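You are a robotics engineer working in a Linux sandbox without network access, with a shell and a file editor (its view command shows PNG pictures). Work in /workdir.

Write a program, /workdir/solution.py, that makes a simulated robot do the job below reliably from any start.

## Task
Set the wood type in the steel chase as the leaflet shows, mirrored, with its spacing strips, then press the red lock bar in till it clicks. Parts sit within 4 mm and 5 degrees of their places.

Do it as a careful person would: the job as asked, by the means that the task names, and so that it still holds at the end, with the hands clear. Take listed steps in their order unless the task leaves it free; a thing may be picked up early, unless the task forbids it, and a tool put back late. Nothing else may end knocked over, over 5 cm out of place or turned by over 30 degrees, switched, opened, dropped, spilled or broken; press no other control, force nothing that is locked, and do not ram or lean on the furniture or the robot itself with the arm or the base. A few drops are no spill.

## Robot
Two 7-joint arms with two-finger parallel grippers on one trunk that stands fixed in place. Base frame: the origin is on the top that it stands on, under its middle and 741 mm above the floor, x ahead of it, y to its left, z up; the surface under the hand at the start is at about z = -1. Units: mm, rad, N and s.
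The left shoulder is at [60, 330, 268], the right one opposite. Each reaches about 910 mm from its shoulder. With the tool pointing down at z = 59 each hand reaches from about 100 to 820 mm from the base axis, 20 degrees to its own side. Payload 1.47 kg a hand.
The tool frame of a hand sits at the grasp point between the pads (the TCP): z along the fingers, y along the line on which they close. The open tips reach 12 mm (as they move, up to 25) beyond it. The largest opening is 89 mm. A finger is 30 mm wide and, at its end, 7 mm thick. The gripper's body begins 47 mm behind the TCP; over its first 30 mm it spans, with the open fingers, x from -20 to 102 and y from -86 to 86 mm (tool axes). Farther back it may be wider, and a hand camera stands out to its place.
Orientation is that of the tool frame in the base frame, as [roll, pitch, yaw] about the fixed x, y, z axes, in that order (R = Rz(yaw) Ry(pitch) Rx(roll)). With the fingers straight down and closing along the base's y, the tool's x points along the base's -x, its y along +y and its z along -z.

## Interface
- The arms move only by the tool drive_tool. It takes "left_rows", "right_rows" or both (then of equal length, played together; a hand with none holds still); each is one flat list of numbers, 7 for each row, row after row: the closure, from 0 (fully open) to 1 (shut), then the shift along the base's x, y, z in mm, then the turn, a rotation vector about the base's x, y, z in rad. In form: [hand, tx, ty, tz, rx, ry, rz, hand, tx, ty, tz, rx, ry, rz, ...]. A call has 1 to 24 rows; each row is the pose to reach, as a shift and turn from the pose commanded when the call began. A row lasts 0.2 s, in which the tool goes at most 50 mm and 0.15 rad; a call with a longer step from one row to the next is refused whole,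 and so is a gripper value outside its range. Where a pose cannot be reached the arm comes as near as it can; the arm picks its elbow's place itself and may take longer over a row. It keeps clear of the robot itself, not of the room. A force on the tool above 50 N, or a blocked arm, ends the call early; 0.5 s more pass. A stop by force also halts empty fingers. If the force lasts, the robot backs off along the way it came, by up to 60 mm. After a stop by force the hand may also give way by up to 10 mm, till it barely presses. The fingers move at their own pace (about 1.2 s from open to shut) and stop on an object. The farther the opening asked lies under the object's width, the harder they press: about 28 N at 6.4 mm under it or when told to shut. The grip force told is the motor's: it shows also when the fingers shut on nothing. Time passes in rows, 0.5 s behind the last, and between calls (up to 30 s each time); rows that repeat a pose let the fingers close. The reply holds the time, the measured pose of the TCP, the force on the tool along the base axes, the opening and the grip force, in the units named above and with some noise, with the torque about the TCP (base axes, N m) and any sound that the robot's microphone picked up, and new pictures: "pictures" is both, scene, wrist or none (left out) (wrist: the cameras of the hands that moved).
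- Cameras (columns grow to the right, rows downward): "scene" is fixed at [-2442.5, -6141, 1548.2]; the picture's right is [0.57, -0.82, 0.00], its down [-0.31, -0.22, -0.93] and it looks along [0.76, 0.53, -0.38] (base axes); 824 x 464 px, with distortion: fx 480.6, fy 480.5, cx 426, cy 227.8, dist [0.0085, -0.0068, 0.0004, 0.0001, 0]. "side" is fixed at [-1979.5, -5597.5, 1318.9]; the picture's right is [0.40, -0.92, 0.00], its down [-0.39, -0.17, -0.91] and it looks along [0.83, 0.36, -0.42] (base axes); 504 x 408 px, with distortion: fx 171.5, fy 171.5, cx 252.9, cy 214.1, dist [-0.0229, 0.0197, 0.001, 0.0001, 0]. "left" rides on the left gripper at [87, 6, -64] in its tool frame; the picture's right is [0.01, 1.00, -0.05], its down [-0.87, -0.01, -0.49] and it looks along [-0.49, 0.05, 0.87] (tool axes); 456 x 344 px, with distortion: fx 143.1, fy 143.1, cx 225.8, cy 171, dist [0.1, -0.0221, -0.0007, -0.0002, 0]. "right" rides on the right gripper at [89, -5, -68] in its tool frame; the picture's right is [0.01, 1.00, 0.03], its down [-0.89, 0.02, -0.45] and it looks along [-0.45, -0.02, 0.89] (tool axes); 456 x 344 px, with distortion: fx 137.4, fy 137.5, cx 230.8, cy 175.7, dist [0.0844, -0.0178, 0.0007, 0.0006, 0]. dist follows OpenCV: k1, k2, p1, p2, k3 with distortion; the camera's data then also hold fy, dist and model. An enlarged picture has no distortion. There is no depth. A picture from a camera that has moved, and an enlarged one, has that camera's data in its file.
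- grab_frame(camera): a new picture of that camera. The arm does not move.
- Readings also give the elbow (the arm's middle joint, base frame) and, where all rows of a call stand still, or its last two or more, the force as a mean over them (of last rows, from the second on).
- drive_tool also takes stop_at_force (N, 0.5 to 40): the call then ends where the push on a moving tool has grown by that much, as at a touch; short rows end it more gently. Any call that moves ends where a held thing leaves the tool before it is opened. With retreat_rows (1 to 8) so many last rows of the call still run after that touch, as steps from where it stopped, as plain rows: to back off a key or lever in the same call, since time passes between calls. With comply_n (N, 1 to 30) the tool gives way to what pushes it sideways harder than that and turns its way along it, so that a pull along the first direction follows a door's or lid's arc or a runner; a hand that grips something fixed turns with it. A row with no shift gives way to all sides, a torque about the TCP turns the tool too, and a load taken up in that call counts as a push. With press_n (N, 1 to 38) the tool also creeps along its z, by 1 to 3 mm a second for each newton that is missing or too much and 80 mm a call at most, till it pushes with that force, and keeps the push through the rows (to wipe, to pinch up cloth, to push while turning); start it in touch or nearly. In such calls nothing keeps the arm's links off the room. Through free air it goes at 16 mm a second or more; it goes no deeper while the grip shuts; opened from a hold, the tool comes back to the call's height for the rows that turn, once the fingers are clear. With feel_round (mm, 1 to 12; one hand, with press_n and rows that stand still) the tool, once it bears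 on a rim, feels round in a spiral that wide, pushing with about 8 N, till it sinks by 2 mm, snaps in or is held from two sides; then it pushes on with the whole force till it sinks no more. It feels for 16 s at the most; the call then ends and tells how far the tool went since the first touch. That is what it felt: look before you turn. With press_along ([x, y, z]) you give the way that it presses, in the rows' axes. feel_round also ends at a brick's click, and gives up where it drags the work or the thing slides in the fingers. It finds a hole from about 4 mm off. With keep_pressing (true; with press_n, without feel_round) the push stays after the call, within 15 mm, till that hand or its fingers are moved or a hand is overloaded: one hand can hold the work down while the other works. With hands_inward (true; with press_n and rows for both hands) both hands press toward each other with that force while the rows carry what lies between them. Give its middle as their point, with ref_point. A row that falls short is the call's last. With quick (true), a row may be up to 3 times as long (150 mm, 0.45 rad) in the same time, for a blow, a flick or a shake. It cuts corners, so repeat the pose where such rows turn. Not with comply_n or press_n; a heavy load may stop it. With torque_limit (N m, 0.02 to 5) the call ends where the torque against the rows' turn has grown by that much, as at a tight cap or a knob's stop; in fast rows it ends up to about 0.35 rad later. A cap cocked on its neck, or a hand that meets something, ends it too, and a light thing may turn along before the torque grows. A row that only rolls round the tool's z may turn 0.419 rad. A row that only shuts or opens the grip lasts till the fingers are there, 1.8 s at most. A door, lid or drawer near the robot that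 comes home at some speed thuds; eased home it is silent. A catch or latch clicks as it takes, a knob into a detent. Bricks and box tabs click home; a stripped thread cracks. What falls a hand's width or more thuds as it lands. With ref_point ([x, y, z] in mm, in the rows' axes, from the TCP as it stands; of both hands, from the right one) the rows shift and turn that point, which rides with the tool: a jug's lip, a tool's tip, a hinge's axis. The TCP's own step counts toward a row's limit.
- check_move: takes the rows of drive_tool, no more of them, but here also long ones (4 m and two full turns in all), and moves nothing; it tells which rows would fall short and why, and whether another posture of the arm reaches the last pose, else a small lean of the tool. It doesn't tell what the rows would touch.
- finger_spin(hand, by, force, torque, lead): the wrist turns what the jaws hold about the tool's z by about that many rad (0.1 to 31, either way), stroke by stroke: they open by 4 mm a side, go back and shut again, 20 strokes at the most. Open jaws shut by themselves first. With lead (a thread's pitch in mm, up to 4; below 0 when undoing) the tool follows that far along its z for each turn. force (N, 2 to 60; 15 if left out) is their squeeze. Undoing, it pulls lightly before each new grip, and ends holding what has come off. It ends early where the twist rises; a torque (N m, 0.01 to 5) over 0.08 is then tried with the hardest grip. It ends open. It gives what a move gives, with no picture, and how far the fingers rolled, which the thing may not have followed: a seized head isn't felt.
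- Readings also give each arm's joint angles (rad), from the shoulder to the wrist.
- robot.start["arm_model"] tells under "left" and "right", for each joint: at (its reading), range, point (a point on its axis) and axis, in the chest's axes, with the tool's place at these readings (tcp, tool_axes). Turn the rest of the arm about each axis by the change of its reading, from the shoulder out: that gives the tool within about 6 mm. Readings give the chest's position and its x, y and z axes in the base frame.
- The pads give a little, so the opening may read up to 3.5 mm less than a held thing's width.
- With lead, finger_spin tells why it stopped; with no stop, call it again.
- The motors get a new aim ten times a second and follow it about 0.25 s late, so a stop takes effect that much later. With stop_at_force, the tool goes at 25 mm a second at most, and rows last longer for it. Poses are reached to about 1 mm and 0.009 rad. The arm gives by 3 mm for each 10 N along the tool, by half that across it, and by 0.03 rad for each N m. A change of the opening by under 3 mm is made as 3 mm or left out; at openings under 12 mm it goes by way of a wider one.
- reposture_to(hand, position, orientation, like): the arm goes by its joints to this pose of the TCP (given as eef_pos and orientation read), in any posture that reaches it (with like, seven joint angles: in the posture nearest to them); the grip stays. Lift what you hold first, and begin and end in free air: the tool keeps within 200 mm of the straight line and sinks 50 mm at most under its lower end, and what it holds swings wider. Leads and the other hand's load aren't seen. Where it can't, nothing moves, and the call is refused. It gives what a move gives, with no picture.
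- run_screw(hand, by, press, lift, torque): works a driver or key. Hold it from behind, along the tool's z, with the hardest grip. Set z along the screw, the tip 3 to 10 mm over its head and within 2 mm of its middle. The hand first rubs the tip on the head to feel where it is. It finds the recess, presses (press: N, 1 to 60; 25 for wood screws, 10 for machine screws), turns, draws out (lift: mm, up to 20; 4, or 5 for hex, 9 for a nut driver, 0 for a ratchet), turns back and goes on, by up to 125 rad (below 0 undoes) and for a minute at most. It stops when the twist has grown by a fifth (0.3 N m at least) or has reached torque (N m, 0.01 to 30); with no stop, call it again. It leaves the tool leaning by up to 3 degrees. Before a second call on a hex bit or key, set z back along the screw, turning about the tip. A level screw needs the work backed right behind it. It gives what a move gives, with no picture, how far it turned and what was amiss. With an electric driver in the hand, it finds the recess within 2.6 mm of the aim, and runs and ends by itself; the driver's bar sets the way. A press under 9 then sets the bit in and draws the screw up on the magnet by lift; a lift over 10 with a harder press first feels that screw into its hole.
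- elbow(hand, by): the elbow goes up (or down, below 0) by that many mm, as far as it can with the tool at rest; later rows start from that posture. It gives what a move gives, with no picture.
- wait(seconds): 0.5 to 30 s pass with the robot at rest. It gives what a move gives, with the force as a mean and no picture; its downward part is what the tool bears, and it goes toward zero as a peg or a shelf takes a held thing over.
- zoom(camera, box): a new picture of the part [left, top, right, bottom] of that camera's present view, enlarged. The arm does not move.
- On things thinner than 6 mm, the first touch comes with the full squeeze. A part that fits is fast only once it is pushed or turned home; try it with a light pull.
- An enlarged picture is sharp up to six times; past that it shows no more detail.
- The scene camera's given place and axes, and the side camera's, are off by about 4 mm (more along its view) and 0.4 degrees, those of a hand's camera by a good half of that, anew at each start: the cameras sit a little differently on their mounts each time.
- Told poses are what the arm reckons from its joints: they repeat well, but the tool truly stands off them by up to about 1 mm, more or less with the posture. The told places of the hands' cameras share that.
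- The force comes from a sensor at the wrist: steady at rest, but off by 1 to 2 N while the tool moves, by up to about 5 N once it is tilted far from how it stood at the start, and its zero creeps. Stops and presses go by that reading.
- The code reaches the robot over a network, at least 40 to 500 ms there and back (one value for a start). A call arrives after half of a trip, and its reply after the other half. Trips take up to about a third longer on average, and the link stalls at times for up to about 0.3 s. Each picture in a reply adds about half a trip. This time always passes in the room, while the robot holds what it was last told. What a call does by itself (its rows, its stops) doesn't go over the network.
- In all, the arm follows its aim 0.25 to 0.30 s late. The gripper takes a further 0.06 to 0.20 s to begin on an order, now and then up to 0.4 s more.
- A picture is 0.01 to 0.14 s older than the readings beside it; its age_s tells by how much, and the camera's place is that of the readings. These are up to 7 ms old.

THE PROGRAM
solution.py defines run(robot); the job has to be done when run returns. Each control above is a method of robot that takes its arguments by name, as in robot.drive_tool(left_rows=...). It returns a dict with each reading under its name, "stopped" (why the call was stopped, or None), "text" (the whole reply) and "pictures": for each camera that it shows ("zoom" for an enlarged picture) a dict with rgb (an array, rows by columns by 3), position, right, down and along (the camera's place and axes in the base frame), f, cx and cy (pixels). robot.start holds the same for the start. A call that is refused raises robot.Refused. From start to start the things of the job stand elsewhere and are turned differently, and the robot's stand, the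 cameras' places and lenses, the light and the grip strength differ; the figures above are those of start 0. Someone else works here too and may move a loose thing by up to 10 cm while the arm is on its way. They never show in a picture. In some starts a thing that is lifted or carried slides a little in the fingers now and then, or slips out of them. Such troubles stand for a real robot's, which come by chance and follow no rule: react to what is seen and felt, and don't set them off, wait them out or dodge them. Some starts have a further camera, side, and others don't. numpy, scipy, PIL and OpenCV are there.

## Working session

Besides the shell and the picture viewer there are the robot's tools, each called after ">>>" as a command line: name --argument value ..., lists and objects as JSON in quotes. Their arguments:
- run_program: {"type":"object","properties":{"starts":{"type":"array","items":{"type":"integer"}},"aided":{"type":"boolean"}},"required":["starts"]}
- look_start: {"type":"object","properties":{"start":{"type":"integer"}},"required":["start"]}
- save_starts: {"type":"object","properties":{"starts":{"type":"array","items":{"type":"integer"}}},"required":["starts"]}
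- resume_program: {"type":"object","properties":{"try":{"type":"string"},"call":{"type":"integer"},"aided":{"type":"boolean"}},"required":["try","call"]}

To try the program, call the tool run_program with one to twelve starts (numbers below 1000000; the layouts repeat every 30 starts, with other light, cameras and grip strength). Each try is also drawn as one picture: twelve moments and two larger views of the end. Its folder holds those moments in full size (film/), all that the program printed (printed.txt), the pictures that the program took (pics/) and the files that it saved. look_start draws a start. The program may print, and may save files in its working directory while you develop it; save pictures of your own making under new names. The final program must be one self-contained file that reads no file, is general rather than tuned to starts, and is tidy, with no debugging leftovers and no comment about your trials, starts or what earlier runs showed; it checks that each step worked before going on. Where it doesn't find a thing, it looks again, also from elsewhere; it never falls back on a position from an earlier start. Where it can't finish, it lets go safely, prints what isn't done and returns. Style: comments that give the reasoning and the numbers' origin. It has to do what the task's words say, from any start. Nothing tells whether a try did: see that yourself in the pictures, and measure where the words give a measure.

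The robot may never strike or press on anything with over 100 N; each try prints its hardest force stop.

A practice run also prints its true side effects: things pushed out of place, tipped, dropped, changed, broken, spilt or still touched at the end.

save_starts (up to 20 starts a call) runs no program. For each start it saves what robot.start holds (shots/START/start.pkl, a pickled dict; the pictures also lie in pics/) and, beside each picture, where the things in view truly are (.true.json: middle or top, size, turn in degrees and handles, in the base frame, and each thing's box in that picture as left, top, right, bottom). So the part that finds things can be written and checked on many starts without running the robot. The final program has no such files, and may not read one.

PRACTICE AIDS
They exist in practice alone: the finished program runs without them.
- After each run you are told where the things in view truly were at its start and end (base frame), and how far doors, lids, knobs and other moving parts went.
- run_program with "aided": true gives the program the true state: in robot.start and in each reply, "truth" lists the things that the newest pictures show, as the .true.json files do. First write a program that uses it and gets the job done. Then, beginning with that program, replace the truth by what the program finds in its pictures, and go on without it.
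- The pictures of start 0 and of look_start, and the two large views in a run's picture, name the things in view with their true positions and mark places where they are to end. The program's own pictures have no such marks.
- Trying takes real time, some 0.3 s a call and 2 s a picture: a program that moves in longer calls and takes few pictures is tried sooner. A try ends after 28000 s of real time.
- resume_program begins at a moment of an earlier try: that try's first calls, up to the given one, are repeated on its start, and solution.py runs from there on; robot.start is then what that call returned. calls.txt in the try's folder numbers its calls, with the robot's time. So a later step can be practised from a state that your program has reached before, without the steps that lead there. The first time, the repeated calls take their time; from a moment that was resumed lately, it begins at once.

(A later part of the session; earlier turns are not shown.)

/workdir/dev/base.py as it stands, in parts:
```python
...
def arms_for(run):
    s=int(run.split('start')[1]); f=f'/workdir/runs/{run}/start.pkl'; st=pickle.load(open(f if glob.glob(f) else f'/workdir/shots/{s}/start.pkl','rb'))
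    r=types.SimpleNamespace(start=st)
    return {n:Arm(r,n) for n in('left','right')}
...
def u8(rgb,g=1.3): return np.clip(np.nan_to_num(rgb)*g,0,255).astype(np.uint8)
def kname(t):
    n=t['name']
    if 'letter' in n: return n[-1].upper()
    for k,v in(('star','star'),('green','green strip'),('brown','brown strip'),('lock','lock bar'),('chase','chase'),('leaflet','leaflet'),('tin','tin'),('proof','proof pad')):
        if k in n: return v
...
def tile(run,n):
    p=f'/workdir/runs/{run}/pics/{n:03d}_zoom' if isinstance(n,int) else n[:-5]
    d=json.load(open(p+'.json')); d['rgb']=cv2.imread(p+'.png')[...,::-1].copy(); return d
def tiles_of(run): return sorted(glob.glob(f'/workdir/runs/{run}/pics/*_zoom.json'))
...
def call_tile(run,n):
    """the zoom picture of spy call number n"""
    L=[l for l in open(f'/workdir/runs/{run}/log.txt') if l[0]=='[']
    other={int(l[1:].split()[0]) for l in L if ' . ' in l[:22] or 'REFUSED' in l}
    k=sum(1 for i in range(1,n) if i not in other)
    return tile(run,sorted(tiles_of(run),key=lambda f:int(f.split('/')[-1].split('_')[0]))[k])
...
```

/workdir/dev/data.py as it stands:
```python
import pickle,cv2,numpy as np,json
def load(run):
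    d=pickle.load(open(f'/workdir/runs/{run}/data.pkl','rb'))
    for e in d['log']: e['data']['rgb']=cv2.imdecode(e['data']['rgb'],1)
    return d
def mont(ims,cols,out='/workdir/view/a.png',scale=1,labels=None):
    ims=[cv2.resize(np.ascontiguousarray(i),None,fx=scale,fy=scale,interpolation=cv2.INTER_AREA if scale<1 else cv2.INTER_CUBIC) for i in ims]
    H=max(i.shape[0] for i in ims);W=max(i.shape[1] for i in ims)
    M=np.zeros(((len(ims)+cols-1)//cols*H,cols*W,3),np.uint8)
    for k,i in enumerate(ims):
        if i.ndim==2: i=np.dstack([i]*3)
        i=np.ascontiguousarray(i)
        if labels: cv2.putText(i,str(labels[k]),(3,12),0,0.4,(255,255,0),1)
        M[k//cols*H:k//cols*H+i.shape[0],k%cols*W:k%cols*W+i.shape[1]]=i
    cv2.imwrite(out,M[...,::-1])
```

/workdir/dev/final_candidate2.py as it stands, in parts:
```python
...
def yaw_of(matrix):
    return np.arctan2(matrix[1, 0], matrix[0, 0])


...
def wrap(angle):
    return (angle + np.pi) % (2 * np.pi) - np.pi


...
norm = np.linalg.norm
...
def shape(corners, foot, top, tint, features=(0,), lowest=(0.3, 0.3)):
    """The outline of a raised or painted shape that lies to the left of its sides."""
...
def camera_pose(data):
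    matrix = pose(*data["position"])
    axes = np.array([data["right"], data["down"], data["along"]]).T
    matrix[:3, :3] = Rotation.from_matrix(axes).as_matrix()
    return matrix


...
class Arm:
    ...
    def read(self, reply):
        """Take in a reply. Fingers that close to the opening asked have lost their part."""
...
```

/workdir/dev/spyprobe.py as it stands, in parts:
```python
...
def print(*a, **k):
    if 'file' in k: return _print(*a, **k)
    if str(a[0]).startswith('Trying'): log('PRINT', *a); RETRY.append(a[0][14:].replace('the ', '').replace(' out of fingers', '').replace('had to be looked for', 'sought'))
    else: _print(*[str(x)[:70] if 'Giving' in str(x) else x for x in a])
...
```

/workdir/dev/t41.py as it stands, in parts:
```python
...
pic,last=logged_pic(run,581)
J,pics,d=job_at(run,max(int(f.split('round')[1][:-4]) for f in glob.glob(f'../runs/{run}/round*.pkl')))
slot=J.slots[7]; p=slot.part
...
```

>>> run_program --starts '[3925,3960,3991,4022,4053,4086,4117,4149,4181,4212,4243]'

```text
start 3925: the program ran to its end; ended at 723 s after 434 calls; force stops 0; side effects: none; picture: runs/048_start3925/film.png
truly, at the start (base frame, mm): steel chase middle [351.0, -194.0, 4.0], turned 79.0 degrees; green spacing strip middle [521.0, 164.0, 2.0], turned -171.0 degrees; brown spacing strip middle [316.0, 276.0, 2.0], turned -15.0 degrees; brown spacing strip middle [387.0, -494.0, 2.0], turned -132.0 degrees; wood letter c middle [93.0, -431.0, 7.0], turned -92.0 degrees; wood letter u middle [403.0, 11.0, 7.0], turned -39.0 degrees; wood letter r middle [206.0, 149.0, 7.0], turned -122.0 degrees; wood letter r middle [281.0, -564.0, 7.0], turned 88.0 degrees; wood letter y middle [155.0, -286.0, 7.0], turned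 177.0 degrees; wood letter w middle [283.0, 9.0, 7.0], turned 67.0 degrees; wood letter e middle [439.0, 90.0, 7.0], turned -114.0 degrees; wood letter e middle [157.0, -480.0, 7.0], turned -6.0 degrees; wood letter k middle [115.0, -154.0, 7.0], turned -83.0 degrees; star block middle [170.0, -91.0, 7.0], turned -46.0 degrees; lock bar middle [59.0, -578.0, 6.0], turned -160.0 degrees; leaflet middle [584.0, -202.0, 128.0], turned -100.0 degrees
truly, at the end (base frame, mm): steel chase middle [351.0, -194.0, 4.0], turned 79.0 degrees; green spacing strip middle [336.0, -273.0, 6.0], turned 79.0 degrees; brown spacing strip middle [350.0, -185.0, 6.0], turned -101.0 degrees; brown spacing strip middle [289.0, -173.0, 6.0], turned 79.0 degrees; wood letter c middle [332.0, -114.0, 11.0], turned 79.0 degrees; wood letter u middle [326.0, -144.0, 11.0], turned 79.0 degrees; wood letter r middle [314.0, -205.0, 11.0], turned 79.0 degrees; wood letter r middle [321.0, -174.0, 11.0], turned 79.0 degrees; wood letter y middle [308.0, -239.0, 11.0], turned 79.0 degrees; wood letter w middle [392.0, -134.0, 11.0], turned 79.0 degrees; wood letter e middle [380.0, -192.0, 11.0], turned 79.0 degrees; wood letter e middle [385.0, -168.0, 11.0], turned 79.0 degrees; wood letter k middle [375.0, -220.0, 11.0], turned 79.0 degrees; star block middle [369.0, -252.0, 11.0], turned 79.0 degrees; lock bar middle [414.0, -196.0, 10.0], turned 79.0 degrees
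The forme is set, and the lock bar has clicked.

start 3960: the program ran to its end; ended at 845 s after 456 calls; force stops 0; side effects: none; picture: runs/048_start3960/film.png
truly, at the start (base frame, mm): steel chase middle [280.0, -153.0, 2.0], turned -176.0 degrees; green spacing strip middle [425.0, 66.0, 0.0], turned 160.0 degrees; brown spacing strip middle [265.0, 178.0, 0.0], turned 67.0 degrees; brown spacing strip middle [254.0, -640.0, 0.0], turned 160.0 degrees; wood letter c middle [200.0, -405.0, 6.0], turned 136.0 degrees; wood letter u middle [467.0, 192.0, 6.0], turned -28.0 degrees; wood letter r middle [373.0, 217.0, 6.0], turned 130.0 degrees; wood letter r middle [446.0, -175.0, 6.0], turned 53.0 degrees; wood letter y middle [440.0, 349.0, 6.0], turned 126.0 degrees; wood letter w middle [162.0, 229.0, 6.0], turned 136.0 degrees; wood letter e middle [120.0, -11.0, 6.0], turned 150.0 degrees; wood letter e middle [293.0, -493.0, 6.0], turned 156.0 degrees; wood letter k middle [399.0, -301.0, 6.0], turned -137.0 degrees; star block middle [283.0, 40.0, 6.0], turned 7.0 degrees; lock bar middle [472.0, -505.0, 5.0], turned 153.0 degrees; leaflet middle [612.0, -93.0, 127.0], turned -87.0 degrees
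truly, at the end (base frame, mm): steel chase middle [280.0, -153.0, 2.0], turned -176.0 degrees; green spacing strip middle [359.0, -148.0, 4.0], turned -176.0 degrees; brown spacing strip middle [275.0, -218.0, 4.0], turned -176.0 degrees; brown spacing strip middle [270.0, -157.0, 4.0], turned -176.0 degrees; wood letter c middle [208.0, -192.0, 10.0], turned -176.0 degrees; wood letter u middle [237.0, -190.0, 10.0], turned -176.0 degrees; wood letter r middle [268.0, -188.0, 10.0], turned -176.0 degrees; wood letter r middle [300.0, -186.0, 10.0], turned -176.0 degrees; wood letter y middle [334.0, -184.0, 10.0], turned -176.0 degrees; wood letter w middle [212.0, -129.0, 10.0], turned -176.0 degrees; wood letter e middle [270.0, -126.0, 10.0], turned -176.0 degrees; wood letter e middle [246.0, -127.0, 10.0], turned -176.0 degrees; wood letter k middle [299.0, -124.0, 10.0], turned -176.0 degrees; star block middle [332.0, -122.0, 10.0], turned -176.0 degrees; lock bar middle [266.0, -92.0, 9.0], turned -176.0 degrees
Trying again: the star had to be looked for.
The forme is set, and the lock bar has clicked.

start 3991: the program ran to its end; ended at 890 s after 538 calls; force stops 0; side effects: none; picture: runs/048_start3991/film.png
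truly, at the start (base frame, mm): steel chase middle [258.0, -138.0, 4.0], turned -16.0 degrees; green spacing strip middle [269.0, -488.0, 2.0], turned -114.0 degrees; brown spacing strip middle [347.0, 56.0, 2.0], turned -111.0 degrees; brown spacing strip middle [416.0, 63.0, 2.0], turned -107.0 degrees; wood letter c middle [333.0, -404.0, 8.0], turned 86.0 degrees; wood letter u middle [223.0, 247.0, 8.0], turned -82.0 degrees; wood letter r middle [210.0, 33.0, 8.0], turned 85.0 degrees; wood letter y middle [180.0, 109.0, 8.0], turned -155.0 degrees; wood letter w middle [65.0, 156.0, 8.0], turned 143.0 degrees; wood letter e middle [325.0, 273.0, 8.0], turned 72.0 degrees; wood letter e middle [41.0, -242.0, 8.0], turned -116.0 degrees; wood letter k middle [413.0, 229.0, 8.0], turned -33.0 degrees; star block middle [130.0, -500.0, 8.0], turned 56.0 degrees; lock bar middle [258.0, -627.0, 7.0], turned -80.0 degrees; leaflet middle [572.0, -157.0, 129.0], turned -104.0 degrees; red poster ink tin middle [616.0, 198.0, 26.0], turned -49.0 degrees
truly, at the end (base frame, mm): steel chase middle [320.0, -175.0, 4.0], turned -16.0 degrees; green spacing strip middle [244.0, -154.0, 6.0], turned 164.0 degrees; brown spacing strip middle [348.0, -116.0, 6.0], turned -16.0 degrees; brown spacing strip middle [330.0, -175.0, 6.0], turned 164.0 degrees; wood letter c middle [401.0, -163.0, 12.0], turned -16.0 degrees; wood letter u middle [373.0, -155.0, 12.0], turned -16.0 degrees; wood letter r middle [313.0, -138.0, 12.0], turned -16.0 degrees; wood letter r middle [343.0, -147.0, 12.0], turned -16.0 degrees; wood letter y middle [280.0, -129.0, 12.0], turned -16.0 degrees; wood letter w middle [378.0, -221.0, 12.0], turned -16.0 degrees; wood letter e middle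 [344.0, -211.0, 12.0], turned -16.0 degrees; wood letter e middle [321.0, -205.0, 12.0], turned -16.0 degrees; wood letter k middle [293.0, -197.0, 12.0], turned -16.0 degrees; star block middle [261.0, -188.0, 12.0], turned 164.0 degrees; lock bar middle [313.0, -238.0, 11.0], turned -16.0 degrees
Trying again: the views of the chase don't agree.
Trying again: the brown strip slipped out of the fingers.
The forme is set, and the lock bar has clicked.

start 4022: the program ran to its end; ended at 889 s after 506 calls; force stops 0; side effects: none; picture: runs/048_start4022/film.png
truly, at the start (base frame, mm): steel chase middle [288.0, 72.0, -1.0], turned -92.0 degrees; green spacing strip middle [508.0, -241.0, -3.0], turned -23.0 degrees; brown spacing strip middle [359.0, 488.0, -3.0], turned -3.0 degrees; brown spacing strip middle [355.0, 242.0, -3.0], turned -1.0 degrees; wood letter r middle [514.0, -391.0, 3.0], turned 96.0 degrees; wood letter r middle [356.0, -158.0, 3.0], turned 108.0 degrees; wood letter y middle [361.0, 314.0, 3.0], turned 77.0 degrees; wood letter e middle [301.0, -253.0, 3.0], turned -90.0 degrees; wood letter e middle [449.0, -108.0, 3.0], turned 18.0 degrees; wood letter k middle [247.0, 323.0, 3.0], turned 73.0 degrees; lock bar middle [357.0, -377.0, 2.0], turned 58.0 degrees; leaflet middle [595.0, 80.0, 124.0], turned -76.0 degrees; navy poster ink tin middle [553.0, 533.0, 21.0], turned -137.0 degrees; red poster ink tin middle [614.0, 378.0, 21.0], turned -146.0 degrees; wood letter t middle [404.0, -239.0, 3.0], turned -105.0 degrees; wood letter a middle [277.0, -177.0, 3.0], turned -44.0 degrees
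truly, at the end (base frame, mm): steel chase middle [288.0, 72.0, -1.0], turned -92.0 degrees; green spacing strip middle [291.0, 152.0, 1.0], turned 88.0 degrees; brown spacing strip middle [290.0, 62.0, 1.0], turned 88.0 degrees; brown spacing strip middle [352.0, 59.0, 1.0], turned 88.0 degrees; wood letter c middle [319.0, -4.0, 7.0], turned -92.0 degrees; wood letter u middle [320.0, 25.0, 7.0], turned -92.0 degrees; wood letter r middle [321.0, 56.0, 7.0], turned -92.0 degrees; wood letter r middle [322.0, 88.0, 7.0], turned -92.0 degrees; wood letter y middle [323.0, 122.0, 7.0], turned -92.0 degrees; wood letter w middle [257.0, 7.0, 7.0], turned -92.0 degrees; wood letter e middle [258.0, 41.0, 7.0], turned -92.0 degrees; wood letter e middle [259.0, 65.0, 7.0], turned -92.0 degrees; wood letter k middle [260.0, 94.0, 7.0], turned -92.0 degrees; star block middle [261.0, 127.0, 7.0], turned -92.0 degrees; lock bar middle [225.0, 64.0, 6.0], turned -92.0 degrees
Trying again: the green strip slipped out of the fingers.
The forme is set, and the lock bar has clicked.

start 4053: the program ran to its end; ended at 763 s after 479 calls; force stops 0; side effects: none; picture: runs/048_start4053/film.png
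truly, at the start (base frame, mm): steel chase middle [241.0, -45.0, 1.0], turned 171.0 degrees; green spacing strip middle [269.0, 427.0, -1.0], turned 130.0 degrees; brown spacing strip middle [538.0, 267.0, -1.0], turned -99.0 degrees; brown spacing strip middle [393.0, -245.0, -1.0], turned -86.0 degrees; wood letter c middle [430.0, 314.0, 5.0], turned -31.0 degrees; wood letter u middle [134.0, -164.0, 5.0], turned 157.0 degrees; wood letter r middle [278.0, 237.0, 5.0], turned 20.0 degrees; wood letter r middle [419.0, 229.0, 5.0], turned 37.0 degrees; wood letter y middle [404.0, 71.0, 5.0], turned -91.0 degrees; wood letter w middle [463.0, -142.0, 5.0], turned -36.0 degrees; wood letter e middle [312.0, -516.0, 5.0], turned 50.0 degrees; wood letter e middle [266.0, -380.0, 5.0], turned 15.0 degrees; wood letter k middle [165.0, 165.0, 5.0], turned -140.0 degrees; star block middle [286.0, 172.0, 5.0], turned -120.0 degrees; leaflet middle [638.0, -159.0, 126.0], turned -99.0 degrees; wood letter t middle [324.0, -296.0, 5.0], turned -101.0 degrees
truly, at the end (base frame, mm): steel chase middle [242.0, -45.0, 1.0], turned 171.0 degrees; green spacing strip middle [320.0, -58.0, 3.0], turned 171.0 degrees; brown spacing strip middle [232.0, -46.0, 3.0], turned -9.0 degrees; brown spacing strip middle [222.0, -108.0, 3.0], turned 171.0 degrees; wood letter c middle [163.0, -67.0, 9.0], turned 171.0 degrees; wood letter u middle [192.0, -71.0, 9.0], turned 171.0 degrees; wood letter r middle [254.0, -81.0, 9.0], turned 171.0 degrees; wood letter r middle [222.0, -76.0, 9.0], turned 171.0 degrees; wood letter y middle [287.0, -87.0, 9.0], turned 171.0 degrees; wood letter w middle [181.0, -7.0, 9.0], turned 171.0 degrees; wood letter e middle [214.0, -12.0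, 9.0], turned 171.0 degrees; wood letter e middle [238.0, -16.0, 9.0], turned 171.0 degrees; wood letter k middle [267.0, -20.0, 9.0], turned 171.0 degrees; star block middle [299.0, -26.0, 9.0], turned 171.0 degrees; lock bar middle [241.0, 18.0, 8.0], turned 171.0 degrees
Trying again: the brown strip slipped out of the fingers.
Trying again: the brown strip slipped out of the fingers.
Trying again: the K had to be looked for.
The forme is set, and the lock bar has clicked.

start 4086: the program ran to its end; ended at 1024 s after 591 calls; force stops 0; side effects: none; picture: runs/048_start4086/film.png
truly, at the start (base frame, mm): steel chase middle [246.0, 178.0, 8.0], turned -92.0 degrees; green spacing strip middle [487.0, 1.0, 6.0], turned -2.0 degrees; brown spacing strip middle [605.0, 483.0, 6.0], turned -135.0 degrees; brown spacing strip middle [244.0, 403.0, 6.0], turned 105.0 degrees; wood letter c middle [221.0, 581.0, 11.0], turned -9.0 degrees; wood letter u middle [395.0, 468.0, 11.0], turned -125.0 degrees; wood letter r middle [443.0, 338.0, 11.0], turned 30.0 degrees; wood letter r middle [264.0, -378.0, 11.0], turned 108.0 degrees; wood letter y middle [483.0, 183.0, 11.0], turned 22.0 degrees; wood letter w middle [180.0, -216.0, 11.0], turned 148.0 degrees; wood letter e middle [154.0, -302.0, 11.0], turned 147.0 degrees; wood letter e middle [531.0, 270.0, 11.0], turned 58.0 degrees; star block middle [392.0, 599.0, 11.0], turned -110.0 degrees; lock bar middle [307.0, -257.0, 10.0], turned 46.0 degrees; wood letter a middle [312.0, -40.0, 11.0], turned -109.0 degrees; wood letter t middle [385.0, -87.0, 11.0], turned -114.0 degrees
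truly, at the end (base frame, mm): steel chase middle [246.0, 178.0, 8.0], turned -92.0 degrees; green spacing strip middle [249.0, 258.0, 10.0], turned -92.0 degrees; brown spacing strip middle [248.0, 168.0, 10.0], turned 88.0 degrees; brown spacing strip middle [310.0, 166.0, 10.0], turned -92.0 degrees; wood letter c middle [277.0, 101.0, 15.0], turned -92.0 degrees; wood letter u middle [278.0, 132.0, 15.0], turned -92.0 degrees; wood letter r middle [280.0, 195.0, 15.0], turned -92.0 degrees; wood letter r middle [279.0, 163.0, 15.0], turned -92.0 degrees; wood letter y middle [282.0, 229.0, 15.0], turned -92.0 degrees; wood letter w middle [215.0, 112.0, 15.0], turned -92.0 degrees; wood letter e middle [216.0, 147.0, 15.0], turned -92.0 degrees; wood letter e middle [217.0, 171.0, 15.0], turned -92.0 degrees; wood letter k middle [218.0, 200.0, 15.0], turned -92.0 degrees; star block middle [220.0, 233.0, 15.0], turned 88.0 degrees; lock bar middle [183.0, 170.0, 14.0], turned -92.0 degrees
Trying again: the green strip slipped out of the fingers.
Trying again: the brown strip slid in the fingers.
Trying again: the right arm fell short of a pose.
Trying again: the right arm fell short of a pose.
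Trying again: the W slipped out of the fingers.
The forme is set, and the lock bar has clicked.

start 4117: the program ran to its end; ended at 881 s after 508 calls; force stops 0; side effects: type t was pushed out of place; picture: runs/048_start4117/film.png
truly, at the start (base frame, mm): steel chase middle [308.0, 168.0, 5.0], turned -104.0 degrees; green spacing strip middle [282.0, 631.0, 3.0], turned -117.0 degrees; brown spacing strip middle [476.0, 357.0, 3.0], turned -117.0 degrees; brown spacing strip middle [507.0, -138.0, 3.0], turned -27.0 degrees; wood letter c middle [264.0, 412.0, 8.0], turned 129.0 degrees; wood letter u middle [497.0, 233.0, 8.0], turned 3.0 degrees; wood letter r middle [373.0, -266.0, 8.0], turned 164.0 degrees; wood letter y middle [225.0, 331.0, 8.0], turned 154.0 degrees; wood letter w middle [432.0, 549.0, 8.0], turned -83.0 degrees; wood letter e middle [472.0, 78.0, 8.0], turned 153.0 degrees; wood letter e middle [476.0, -30.0, 8.0], turned -19.0 degrees; star block middle [328.0, 320.0, 8.0], turned 175.0 degrees; lock bar middle [203.0, -316.0, 7.0], turned 130.0 degrees; leaflet middle [649.0, 92.0, 129.0], turned -100.0 degrees; wood letter t middle [335.0, -209.0, 8.0], turned -42.0 degrees; red poster ink tin middle [725.0, 433.0, 27.0], turned -108.0 degrees
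truly, at the end (base frame, mm): steel chase middle [308.0, 168.0, 5.0], turned -104.0 degrees; green spacing strip middle [327.0, 246.0, 7.0], turned -104.0 degrees; brown spacing strip middle [369.0, 143.0, 7.0], turned 76.0 degrees; brown spacing strip middle [309.0, 158.0, 7.0], turned -104.0 degrees; wood letter c middle [323.0, 87.0, 12.0], turned -104.0 degrees; wood letter u middle [330.0, 116.0, 12.0], turned -104.0 degrees; wood letter r middle [345.0, 177.0, 12.0], turned -104.0 degrees; wood letter r middle [338.0, 146.0, 12.0], turned -104.0 degrees; wood letter y middle [353.0, 210.0, 12.0], turned -104.0 degrees; wood letter w middle [265.0, 110.0, 12.0], turned -104.0 degrees; wood letter e middle [279.0, 167.0, 12.0], turned -104.0 degrees; wood letter e middle [273.0, 144.0, 12.0], turned -104.0 degrees; wood letter k middle [286.0, 195.0, 12.0], turned -104.0 degrees; star block middle [294.0, 227.0, 12.0], turned 76.0 degrees; lock bar middle [245.0, 173.0, 11.0], turned -104.0 degrees
Trying again: the green strip slipped out of the fingers.
Trying again: the lock bar slipped out of the fingers.
Trying again: the lock bar slipped out of the fingers.
Trying again: the lock bar slipped out of the fingers.
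The forme is set, and the lock bar has clicked.

start 4149: the program ran to its end; ended at 1130 s after 541 calls; force stops 0; side effects: none; picture: runs/048_start4149/film.png
truly, at the start (base frame, mm): steel chase middle [282.0, -12.0, 3.0], turned -94.0 degrees; green spacing strip middle [316.0, 426.0, 1.0], turned 84.0 degrees; brown spacing strip middle [404.0, 227.0, 1.0], turned 31.0 degrees; brown spacing strip middle [315.0, -525.0, 1.0], turned -167.0 degrees; wood letter c middle [156.0, 137.0, 7.0], turned -131.0 degrees; wood letter u middle [252.0, 169.0, 7.0], turned 16.0 degrees; wood letter r middle [160.0, -144.0, 7.0], turned 21.0 degrees; wood letter r middle [176.0, -233.0, 7.0], turned -30.0 degrees; wood letter y middle [428.0, -71.0, 7.0], turned 72.0 degrees; wood letter w middle [383.0, 330.0, 7.0], turned -13.0 degrees; wood letter e middle [158.0, 324.0, 7.0], turned -35.0 degrees; wood letter e middle [492.0, 418.0, 7.0], turned 60.0 degrees; wood letter k middle [311.0, 246.0, 7.0], turned -174.0 degrees; star block middle [418.0, -341.0, 7.0], turned -22.0 degrees; lock bar middle [263.0, -365.0, 6.0], turned -7.0 degrees; wood letter t middle [350.0, -266.0, 7.0], turned -112.0 degrees
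truly, at the end (base frame, mm): steel chase middle [282.0, -12.0, 3.0], turned -94.0 degrees; green spacing strip middle [287.0, 67.0, 5.0], turned -94.0 degrees; brown spacing strip middle [346.0, -26.0, 5.0], turned -94.0 degrees; brown spacing strip middle [284.0, -22.0, 5.0], turned -94.0 degrees; wood letter c middle [311.0, -89.0, 11.0], turned -94.0 degrees; wood letter u middle [312.0, -60.0, 11.0], turned -94.0 degrees; wood letter r middle [316.0, 3.0, 11.0], turned -94.0 degrees; wood letter r middle [314.0, -29.0, 11.0], turned -94.0 degrees; wood letter y middle [319.0, 37.0, 11.0], turned -94.0 degrees; wood letter w middle [249.0, -78.0, 11.0], turned -94.0 degrees; wood letter e middle [253.0, -19.0, 11.0], turned -94.0 degrees; wood letter e middle [251.0, -43.0, 11.0], turned -94.0 degrees; wood letter k middle [255.0, 10.0, 11.0], turned -94.0 degrees; star block middle [257.0, 43.0, 11.0], turned -94.0 degrees; lock bar middle [219.0, -19.0, 10.0], turned -94.0 degrees
Trying again: the left arm fell short of a pose.
Trying again: the left arm fell short of a pose.
Trying again: the R slipped out of the fingers.
Trying again: the left arm fell short of a pose.
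Trying again: the left arm has no clear way.
Trying again: the left arm has no clear way.
Trying again: the E had to be looked for.
Trying again: the lock bar slipped out of the fingers.
Trying again: the lock bar slipped out of the fingers.
The forme is set, and the lock bar has clicked.

start 4181: the program ran to its end; ended at 926 s after 454 calls; force stops 0; side effects: none; picture: runs/048_start4181/film.png
truly, at the start (base frame, mm): steel chase middle [288.0, 23.0, -1.0], turned -96.0 degrees; green spacing strip middle [268.0, 217.0, -3.0], turned -99.0 degrees; brown spacing strip middle [498.0, 476.0, -3.0], turned -84.0 degrees; brown spacing strip middle [421.0, -176.0, -3.0], turned -105.0 degrees; wood letter c middle [406.0, 379.0, 3.0], turned -57.0 degrees; wood letter u middle [128.0, -34.0, 3.0], turned 149.0 degrees; wood letter r middle [257.0, 331.0, 3.0], turned -114.0 degrees; wood letter r middle [439.0, 59.0, 3.0], turned 43.0 degrees; wood letter y middle [441.0, -319.0, 3.0], turned -102.0 degrees; wood letter w middle [347.0, -143.0, 3.0], turned 46.0 degrees; wood letter e middle [566.0, 351.0, 3.0], turned 93.0 degrees; wood letter e middle [428.0, 305.0, 3.0], turned -100.0 degrees; wood letter k middle [286.0, -364.0, 3.0], turned -16.0 degrees; star block middle [130.0, -210.0, 3.0], turned 112.0 degrees; lock bar middle [167.0, -337.0, 2.0], turned -102.0 degrees; wood letter t middle [336.0, -271.0, 3.0], turned -121.0 degrees
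truly, at the end (base frame, mm): steel chase middle [288.0, 23.0, -1.0], turned -96.0 degrees; green spacing strip middle [298.0, 102.0, 1.0], turned 84.0 degrees; brown spacing strip middle [290.0, 13.0, 1.0], turned 83.0 degrees; brown spacing strip middle [352.0, 6.0, 1.0], turned -96.0 degrees; wood letter c middle [313.0, -56.0, 7.0], turned -96.0 degrees; wood letter u middle [317.0, -26.0, 7.0], turned -96.0 degrees; wood letter r middle [320.0, 5.0, 7.0], turned -96.0 degrees; wood letter r middle [324.0, 37.0, 7.0], turned -96.0 degrees; wood letter y middle [328.0, 70.0, 7.0], turned -96.0 degrees; wood letter w middle [252.0, -41.0, 7.0], turned -97.0 degrees; wood letter e middle [257.0, -6.0, 7.0], turned -97.0 degrees; wood letter e middle [259.0, 18.0, 7.0], turned -97.0 degrees; wood letter k middle [263.0, 47.0, 7.0], turned -97.0 degrees; star block middle [266.0, 79.0, 7.0], turned 83.0 degrees; lock bar middle [225.0, 20.0, 6.0], turned -97.0 degrees
Trying again: the lock bar lies otherwise than it seemed.
The forme is set, and the lock bar has clicked.

start 4212: the program ran to its end; ended at 830 s after 469 calls; force stops 0; side effects: none; picture: runs/048_start4212/film.png
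truly, at the start (base frame, mm): steel chase middle [274.0, -132.0, 4.0], turned -70.0 degrees; green spacing strip middle [305.0, 372.0, 2.0], turned -162.0 degrees; brown spacing strip middle [375.0, 175.0, 2.0], turned -151.0 degrees; brown spacing strip middle [478.0, -344.0, 2.0], turned 128.0 degrees; wood letter c middle [212.0, -549.0, 8.0], turned 170.0 degrees; wood letter u middle [146.0, 166.0, 8.0], turned 39.0 degrees; wood letter r middle [344.0, 414.0, 8.0], turned 32.0 degrees; wood letter r middle [116.0, 31.0, 8.0], turned -88.0 degrees; wood letter y middle [422.0, 67.0, 8.0], turned 20.0 degrees; wood letter w middle [188.0, -403.0, 8.0], turned -173.0 degrees; wood letter e middle [310.0, 62.0, 8.0], turned -17.0 degrees; wood letter e middle [492.0, -462.0, 8.0], turned 42.0 degrees; wood letter k middle [434.0, -76.0, 8.0], turned -97.0 degrees; star block middle [191.0, 50.0, 8.0], turned -159.0 degrees; lock bar middle [407.0, -480.0, 7.0], turned -91.0 degrees; leaflet middle [622.0, 5.0, 129.0], turned -87.0 degrees
truly, at the end (base frame, mm): steel chase middle [275.0, -132.0, 4.0], turned -70.0 degrees; green spacing strip middle [248.0, -57.0, 6.0], turned -70.0 degrees; brown spacing strip middle [281.0, -141.0, 6.0], turned 110.0 degrees; brown spacing strip middle [339.0, -119.0, 6.0], turned 110.0 degrees; wood letter c middle [332.0, -192.0, 12.0], turned -70.0 degrees; wood letter u middle [322.0, -164.0, 12.0], turned -70.0 degrees; wood letter r middle [311.0, -134.0, 12.0], turned -70.0 degrees; wood letter r middle [300.0, -104.0, 12.0], turned -70.0 degrees; wood letter y middle [289.0, -72.0, 12.0], turned -70.0 degrees; wood letter w middle [270.0, -205.0, 12.0], turned -70.0 degrees; wood letter e middle [251.0, -150.0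, 12.0], turned -70.0 degrees; wood letter e middle [259.0, -172.0, 12.0], turned -70.0 degrees; wood letter k middle [241.0, -122.0, 12.0], turned -70.0 degrees; star block middle [230.0, -91.0, 12.0], turned 110.0 degrees; lock bar middle [219.0, -163.0, 11.0], turned -70.0 degrees
Trying again: the green strip had to be looked for.
The forme is set, and the lock bar has clicked.

start 4243: the program ran to its end; ended at 965 s after 511 calls; force stops 0; side effects: none; picture: runs/048_start4243/film.png
truly, at the start (base frame, mm): steel chase middle [298.0, 235.0, 6.0], turned -84.0 degrees; green spacing strip middle [344.0, 407.0, 4.0], turned -83.0 degrees; brown spacing strip middle [314.0, 560.0, 4.0], turned -166.0 degrees; brown spacing strip middle [488.0, -175.0, 4.0], turned -82.0 degrees; wood letter c middle [459.0, 155.0, 9.0], turned -26.0 degrees; wood letter u middle [519.0, -64.0, 9.0], turned 30.0 degrees; wood letter r middle [450.0, 296.0, 9.0], turned 51.0 degrees; wood letter r middle [282.0, 634.0, 9.0], turned -150.0 degrees; wood letter y middle [468.0, 543.0, 9.0], turned 91.0 degrees; wood letter w middle [197.0, 658.0, 9.0], turned -131.0 degrees; wood letter e middle [247.0, 434.0, 9.0], turned 146.0 degrees; wood letter e middle [216.0, -78.0, 9.0], turned 86.0 degrees; wood letter k middle [435.0, 23.0, 9.0], turned 106.0 degrees; star block middle [149.0, 467.0, 9.0], turned 102.0 degrees; lock bar middle [210.0, -259.0, 8.0], turned 7.0 degrees; wood letter a middle [329.0, 61.0, 9.0], turned -28.0 degrees
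truly, at the end (base frame, mm): steel chase middle [298.0, 235.0, 6.0], turned -84.0 degrees; green spacing strip middle [290.0, 315.0, 8.0], turned -84.0 degrees; brown spacing strip middle [364.0, 232.0, 8.0], turned -84.0 degrees; brown spacing strip middle [302.0, 226.0, 8.0], turned 96.0 degrees; wood letter c middle [340.0, 164.0, 13.0], turned -84.0 degrees; wood letter u middle [337.0, 194.0, 13.0], turned -84.0 degrees; wood letter r middle [330.0, 257.0, 13.0], turned -84.0 degrees; wood letter r middle [333.0, 225.0, 13.0], turned -84.0 degrees; wood letter y middle [326.0, 291.0, 13.0], turned -84.0 degrees; wood letter w middle [277.0, 166.0, 13.0], turned -84.0 degrees; wood letter e middle [271.0, 224.0, 13.0], turned -84.0 degrees; wood letter e middle [274.0, 200.0, 13.0], turned -84.0 degrees; wood letter k middle [268.0, 253.0, 13.0], turned -84.0 degrees; star block middle [264.0, 286.0, 13.0], turned -84.0 degrees; lock bar middle [237.0, 219.0, 12.0], turned -84.0 degrees
Trying again: the green strip had to be looked for.
The forme is set, and the lock bar has clicked.
```

```bash
cd /workdir/runs/048_start4117; ls; ls pics | wc -l; ls pics | tail -4; cat printed.txt | head; wc -l calls.txt; tail -95 calls.txt | cut -c1-110 | awk '{printf "%s | ", substr($0,1,46); if (NR%4==0) print ""}'
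```

```text
calls.txt
film
film.png
pics
printed.txt
solution.py
360
544_zoom.json
544_zoom.png
547_zoom.json
547_zoom.png
Trying again: the green strip slipped out of the fingers.
Trying again: the lock bar slipped out of the fingers.
Trying again: the lock bar slipped out of the fingers.
Trying again: the lock bar slipped out of the fingers.
The forme is set, and the lock bar has clicked.
508 calls.txt
414 707.8 s reposture_to | 415 709.2 s reposture_to | 416 709.4 s zoom | 417 709.6 s zoom | 
418 712.9 s reposture_to | 419 713.1 s zoom | 420 713.3 s zoom | 421 716.7 s reposture_to | 
422 716.8 s zoom | 423 717.1 s zoom | 424 722.8 s reposture_to | 425 724.4 s drive_tool | 
426 724.6 s zoom | 427 729.1 s drive_tool | 428 731.4 s drive_tool | 429 731.5 s zoom | 
430 733.3 s drive_tool | 431 735.6 s reposture_to | 432 735.7 s zoom | 433 740.1 s drive_tool | 
434 741.5 s drive_tool | 435 743.2 s drive_tool | 436 745.8 s drive_tool | 437 747.3 s reposture_to | 
438 748.8 s reposture_to | 439 750.7 s reposture_to | 440 752.5 s reposture_to | 441 754.5 s reposture_to | 
442 757.1 s reposture_to | 443 758.5 s reposture_to | 444 760.5 s reposture_to | 445 763.1 s reposture_to | 
446 764.9 s reposture_to | 447 765.1 s zoom | 448 770.5 s drive_tool | 449 772.0 s drive_tool | 
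450 772.1 s zoom | 451 773.9 s drive_tool | 452 775.7 s reposture_to | 453 778.5 s reposture_to | 
454 778.7 s zoom | 455 778.9 s zoom | 456 782.3 s reposture_to | 457 782.4 s zoom | 
458 782.7 s zoom | 459 786.1 s reposture_to | 460 786.2 s zoom | 461 786.5 s zoom | 
462 793.3 s reposture_to | 463 794.8 s drive_tool | 464 794.9 s zoom | 465 799.5 s drive_tool | 
466 801.1 s drive_tool | 467 801.3 s zoom | 468 803.1 s drive_tool | 469 808.2 s reposture_to | 
470 811.9 s reposture_to | 471 812.1 s zoom | 472 812.3 s zoom | 473 815.6 s reposture_to | 
474 815.8 s zoom | 475 816.2 s zoom | 476 819.6 s reposture_to | 477 819.7 s zoom | 
478 820.0 s zoom | 479 827.0 s reposture_to | 480 828.5 s drive_tool | 481 828.6 s zoom | 
482 833.3 s drive_tool | 483 834.8 s drive_tool | 484 835.0 s zoom | 485 836.8 s drive_tool | 
486 838.9 s reposture_to | 487 840.3 s reposture_to | 488 840.4 s zoom | 489 840.8 s zoom | 
490 846.3 s drive_tool | 491 847.4 s drive_tool | 492 849.5 s drive_tool | 493 851.2 s drive_tool | 
494 851.3 s zoom | 495 851.7 s zoom | 496 853.3 s drive_tool | 497 854.2 s reposture_to | 
498 854.3 s zoom | 499 858.4 s drive_tool | 500 861.7 s drive_tool | 501 865.4 s drive_tool | 
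502 867.6 s drive_tool | 503 869.0 s reposture_to | 504 870.3 s reposture_to | 505 873.1 s reposture_to | 
506 875.2 s reposture_to | 507 877.9 s reposture_to | 508 880.5 s reposture_to | 
```

```bash
cd /workdir/dev; cat > /tmp/v.py <<'E'
from base import *
run='048_start4117'
Z=[int(l.split()[0]) for l in open(f'/workdir/runs/{run}/calls.txt') if 'zoom' in l]
F=sorted(tiles_of(run),key=lambda f:int(f.split('/')[-1].split('_')[0])); print(len(Z),len(F))
ims=[]
# map of the table round the T from each picture that holds it
g=np.stack(np.meshgrid(np.arange(480,180,-1.5),np.arange(-60,-360,-1.5),indexing='ij'),-1); P=np.concatenate([g,np.full(g.shape[:2]+(1,),12.)],-1)
for n,f in zip(Z,F):
    d=tile(run,f); R=np.array([d['right'],d['down'],d['along']]); q=(P-d['position'])@R.T
    uv=q[...,:2]/np.maximum(q[...,2:],1)*d['f']+[d['cx'],d['cy']]
    c=uv[97,99]; h,w=d['rgb'].shape[:2]
    if 0<c[0]<w and 0<c[1]<h:
        im=cv2.remap(u8(d['rgb']),uv[...,0].astype('f4'),uv[...,1].astype('f4'),cv2.INTER_LINEAR); cv2.putText(im,str(n),(3,16),0,.6,(0,255,0),2); ims.append(im); print(n,np.round(d['position']),end='; ')
ims=ims[-14:]; ims+=[ims[0]*0]*(-len(ims)%7)
cv2.imwrite('/workdir/view/t4117.png',np.vstack([np.hstack(ims[i:i+7]) for i in range(0,len(ims),7)])[...,::-1])
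E
PYTHONPATH=.:$PYTHONPATH python /tmp/v.py
```

```text
176 176
29 [310.  35. 408.]; 45 [ 371. -559.  411.]; 48 [ 443. -382.  411.]; 51 [ 421. -192.  412.]; 417 [ 280. -253.  231.]; 419 [ 311. -375.  230.]; 422 [ 333. -223.  230.]; 423 [ 333. -223.  230.]; 432 [ 365. -335.  130.]; 447 [ 362. -338.  145.]; 450 [ 362. -336.  103.]; 458 [420.  -8. 233.]; 460 [268. -35. 233.]; 472 [ 356. -286.  234.]; 474 [ 454. -167.  233.]; 475 [ 454. -167.  233.]; 477 [ 301. -142.  233.]; 481 [ 452. -238.  145.]; 484 [ 450. -239.  102.]; 
```

View /workdir/view/t4117.png

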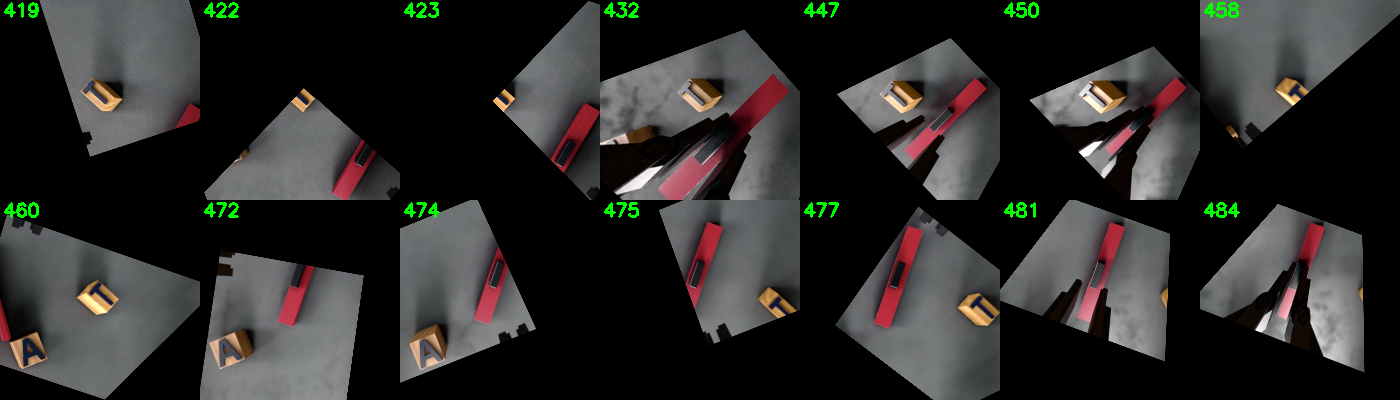

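```bash
cd /workdir/dev; cat > /tmp/v.py <<'E'
from base import *
run='048_start4117'
Z=[int(l.split()[0]) for l in open(f'/workdir/runs/{run}/calls.txt') if 'zoom' in l]
F=dict(zip(Z,sorted(tiles_of(run),key=lambda f:int(f.split('/')[-1].split('_')[0]))))
ims=[]
for n in (455,457,461,464,467,477):
    d=tile(run,F[n]); im=cv2.resize(u8(d['rgb']),(440,332)); cv2.putText(im,str(n),(3,18),0,.7,(0,255,0),2); ims.append(im)
    print(n,np.round(d['position']),np.round(d['right'],2),np.round(d['along'],2),{k:v for k,v in d.items() if k in('camera','name')})
cv2.imwrite('/workdir/view/t4117b.png',np.vstack([np.hstack(ims[:3]),np.hstack(ims[3:])])[...,::-1])
E
PYTHONPATH=.:$PYTHONPATH python /tmp/v.py
```

```text
455 [ 367. -153.  234.] [-0.98 -0.2   0.01] [-0.09  0.44 -0.89] {}
457 [420.  -8. 233.] [ 0.66 -0.75  0.01] [-0.34 -0.31 -0.89] {}
461 [268. -35. 233.] [0.32 0.95 0.01] [ 0.44 -0.13 -0.89] {}
464 [434. -27. 147.] [ 0.27 -0.96  0.01] [-0.44 -0.13 -0.89] {}
467 [434. -27. 105.] [ 0.27 -0.96  0.01] [-0.44 -0.13 -0.89] {}
477 [ 301. -142.  233.] [0.61 0.8  0.01] [ 0.37 -0.27 -0.89] {}
```

View /workdir/view/t4117b.png

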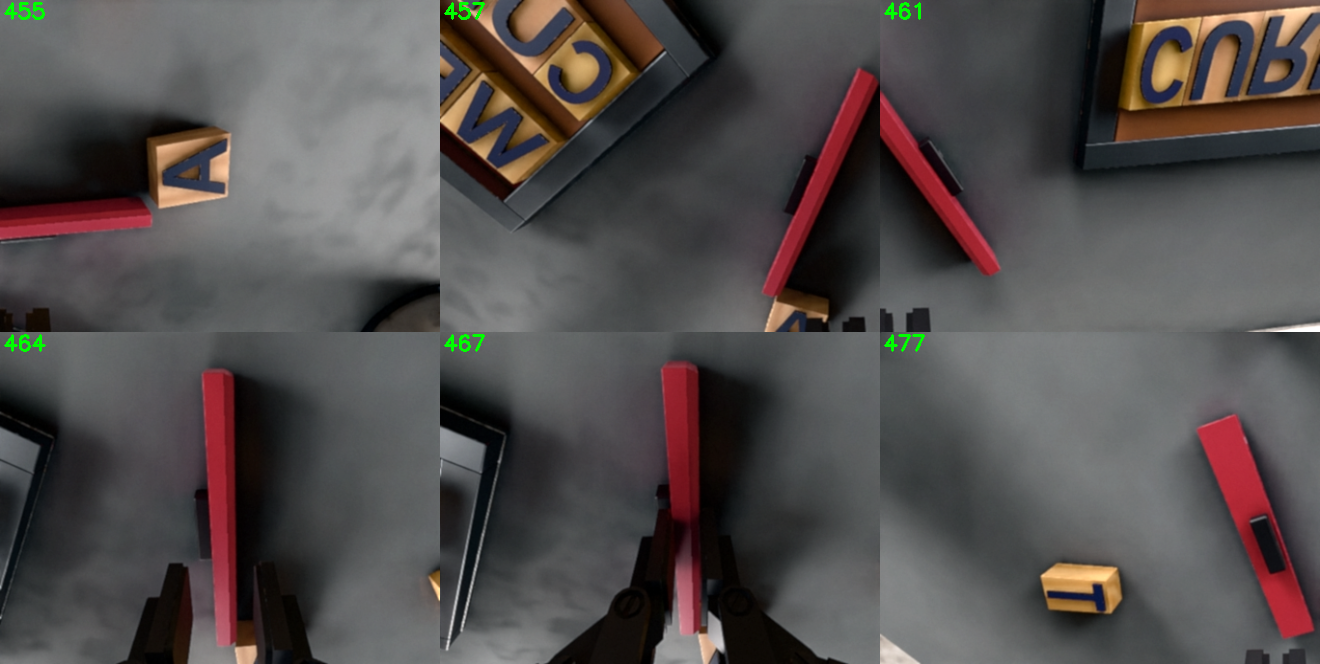

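```bash
cd /workdir/dev; cat > /tmp/s.py <<'E'
from base import *
import collections
errs=[];miss=0;runs=0
for r in sorted(glob.glob('/workdir/runs/0[1-4]*')):
    R=sorted(glob.glob(r+'/round*.pkl'),key=lambda f:int(f.split('round')[1][:-4]))
    if not R or not glob.glob(r+'/start.pkl') or 'survey' not in open(r+'/log.txt').read(3000): continue
    D=[pickle.load(open(f,'rb')) for f in R]
    if len(D[0]['wheres'])!=21: continue
    runs+=1
    T=[pickle.load(open(r+'/start.pkl','rb')).get('truth') or []]+[d['truth'] or [] for d in D]
    for i,n in ((19,'A'),(20,'T')):
        L=[t for x in T for t in x if kname(t)==n]; w=D[0]['wheres'][i]
        if w is None: miss+=1; print(r[-13:],n,'missing'); continue
        if not L: continue
        e=(norm(w[:2,3]-L[0]['centre'][:2]),abs(np.degrees(wrap(yaw_of(w)-np.radians(L[0]['yaw']))))); errs.append(e)
        mv=max(norm(np.subtract(t['centre'],L[0]['centre'])) for t in L); tn=max(abs((t['yaw']-L[0]['yaw']+180)%360-180) for t in L)
        if e[0]>8 or e[1]>6 or mv>3 or tn>3: print(r[-13:],n,np.round(e),'moved',round(mv),tn)
print(runs,len(errs),miss,np.percentile(errs,[50,90,100],axis=0))
E
PYTHONPATH=.:$PYTHONPATH python /tmp/s.py | tail -30
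```

```text
s/020_start11 T [1. 1.] moved 9 9.0
s/021_start12 T [5. 1.] moved 3 1.0
s/021_start16 A [10.  0.] moved 2 4.0
s/021_start19 T [8. 0.] moved 0 0.0
s/023_start15 A [4. 0.] moved 10 12.0
s/023_start25 T [9. 1.] moved 0 0.0
s/025_start24 T [4. 0.] moved 23 1.0
s/025_start25 T [8. 1.] moved 0 0.0
s/025_start28 A [4. 0.] moved 5 5.0
s/025_start29 T [3. 0.] moved 3 2.0
s/027_start39 A [3. 0.] moved 6 6.0
s/030_start41 T [3. 0.] moved 3 1.0
/036_start172 A [4. 0.] moved 8 1.0
s/046_start70 T [8. 0.] moved 0 0.0
97 165 0 [[ 3.03  0.29]
 [ 6.09  0.76]
 [10.18  2.54]]
```

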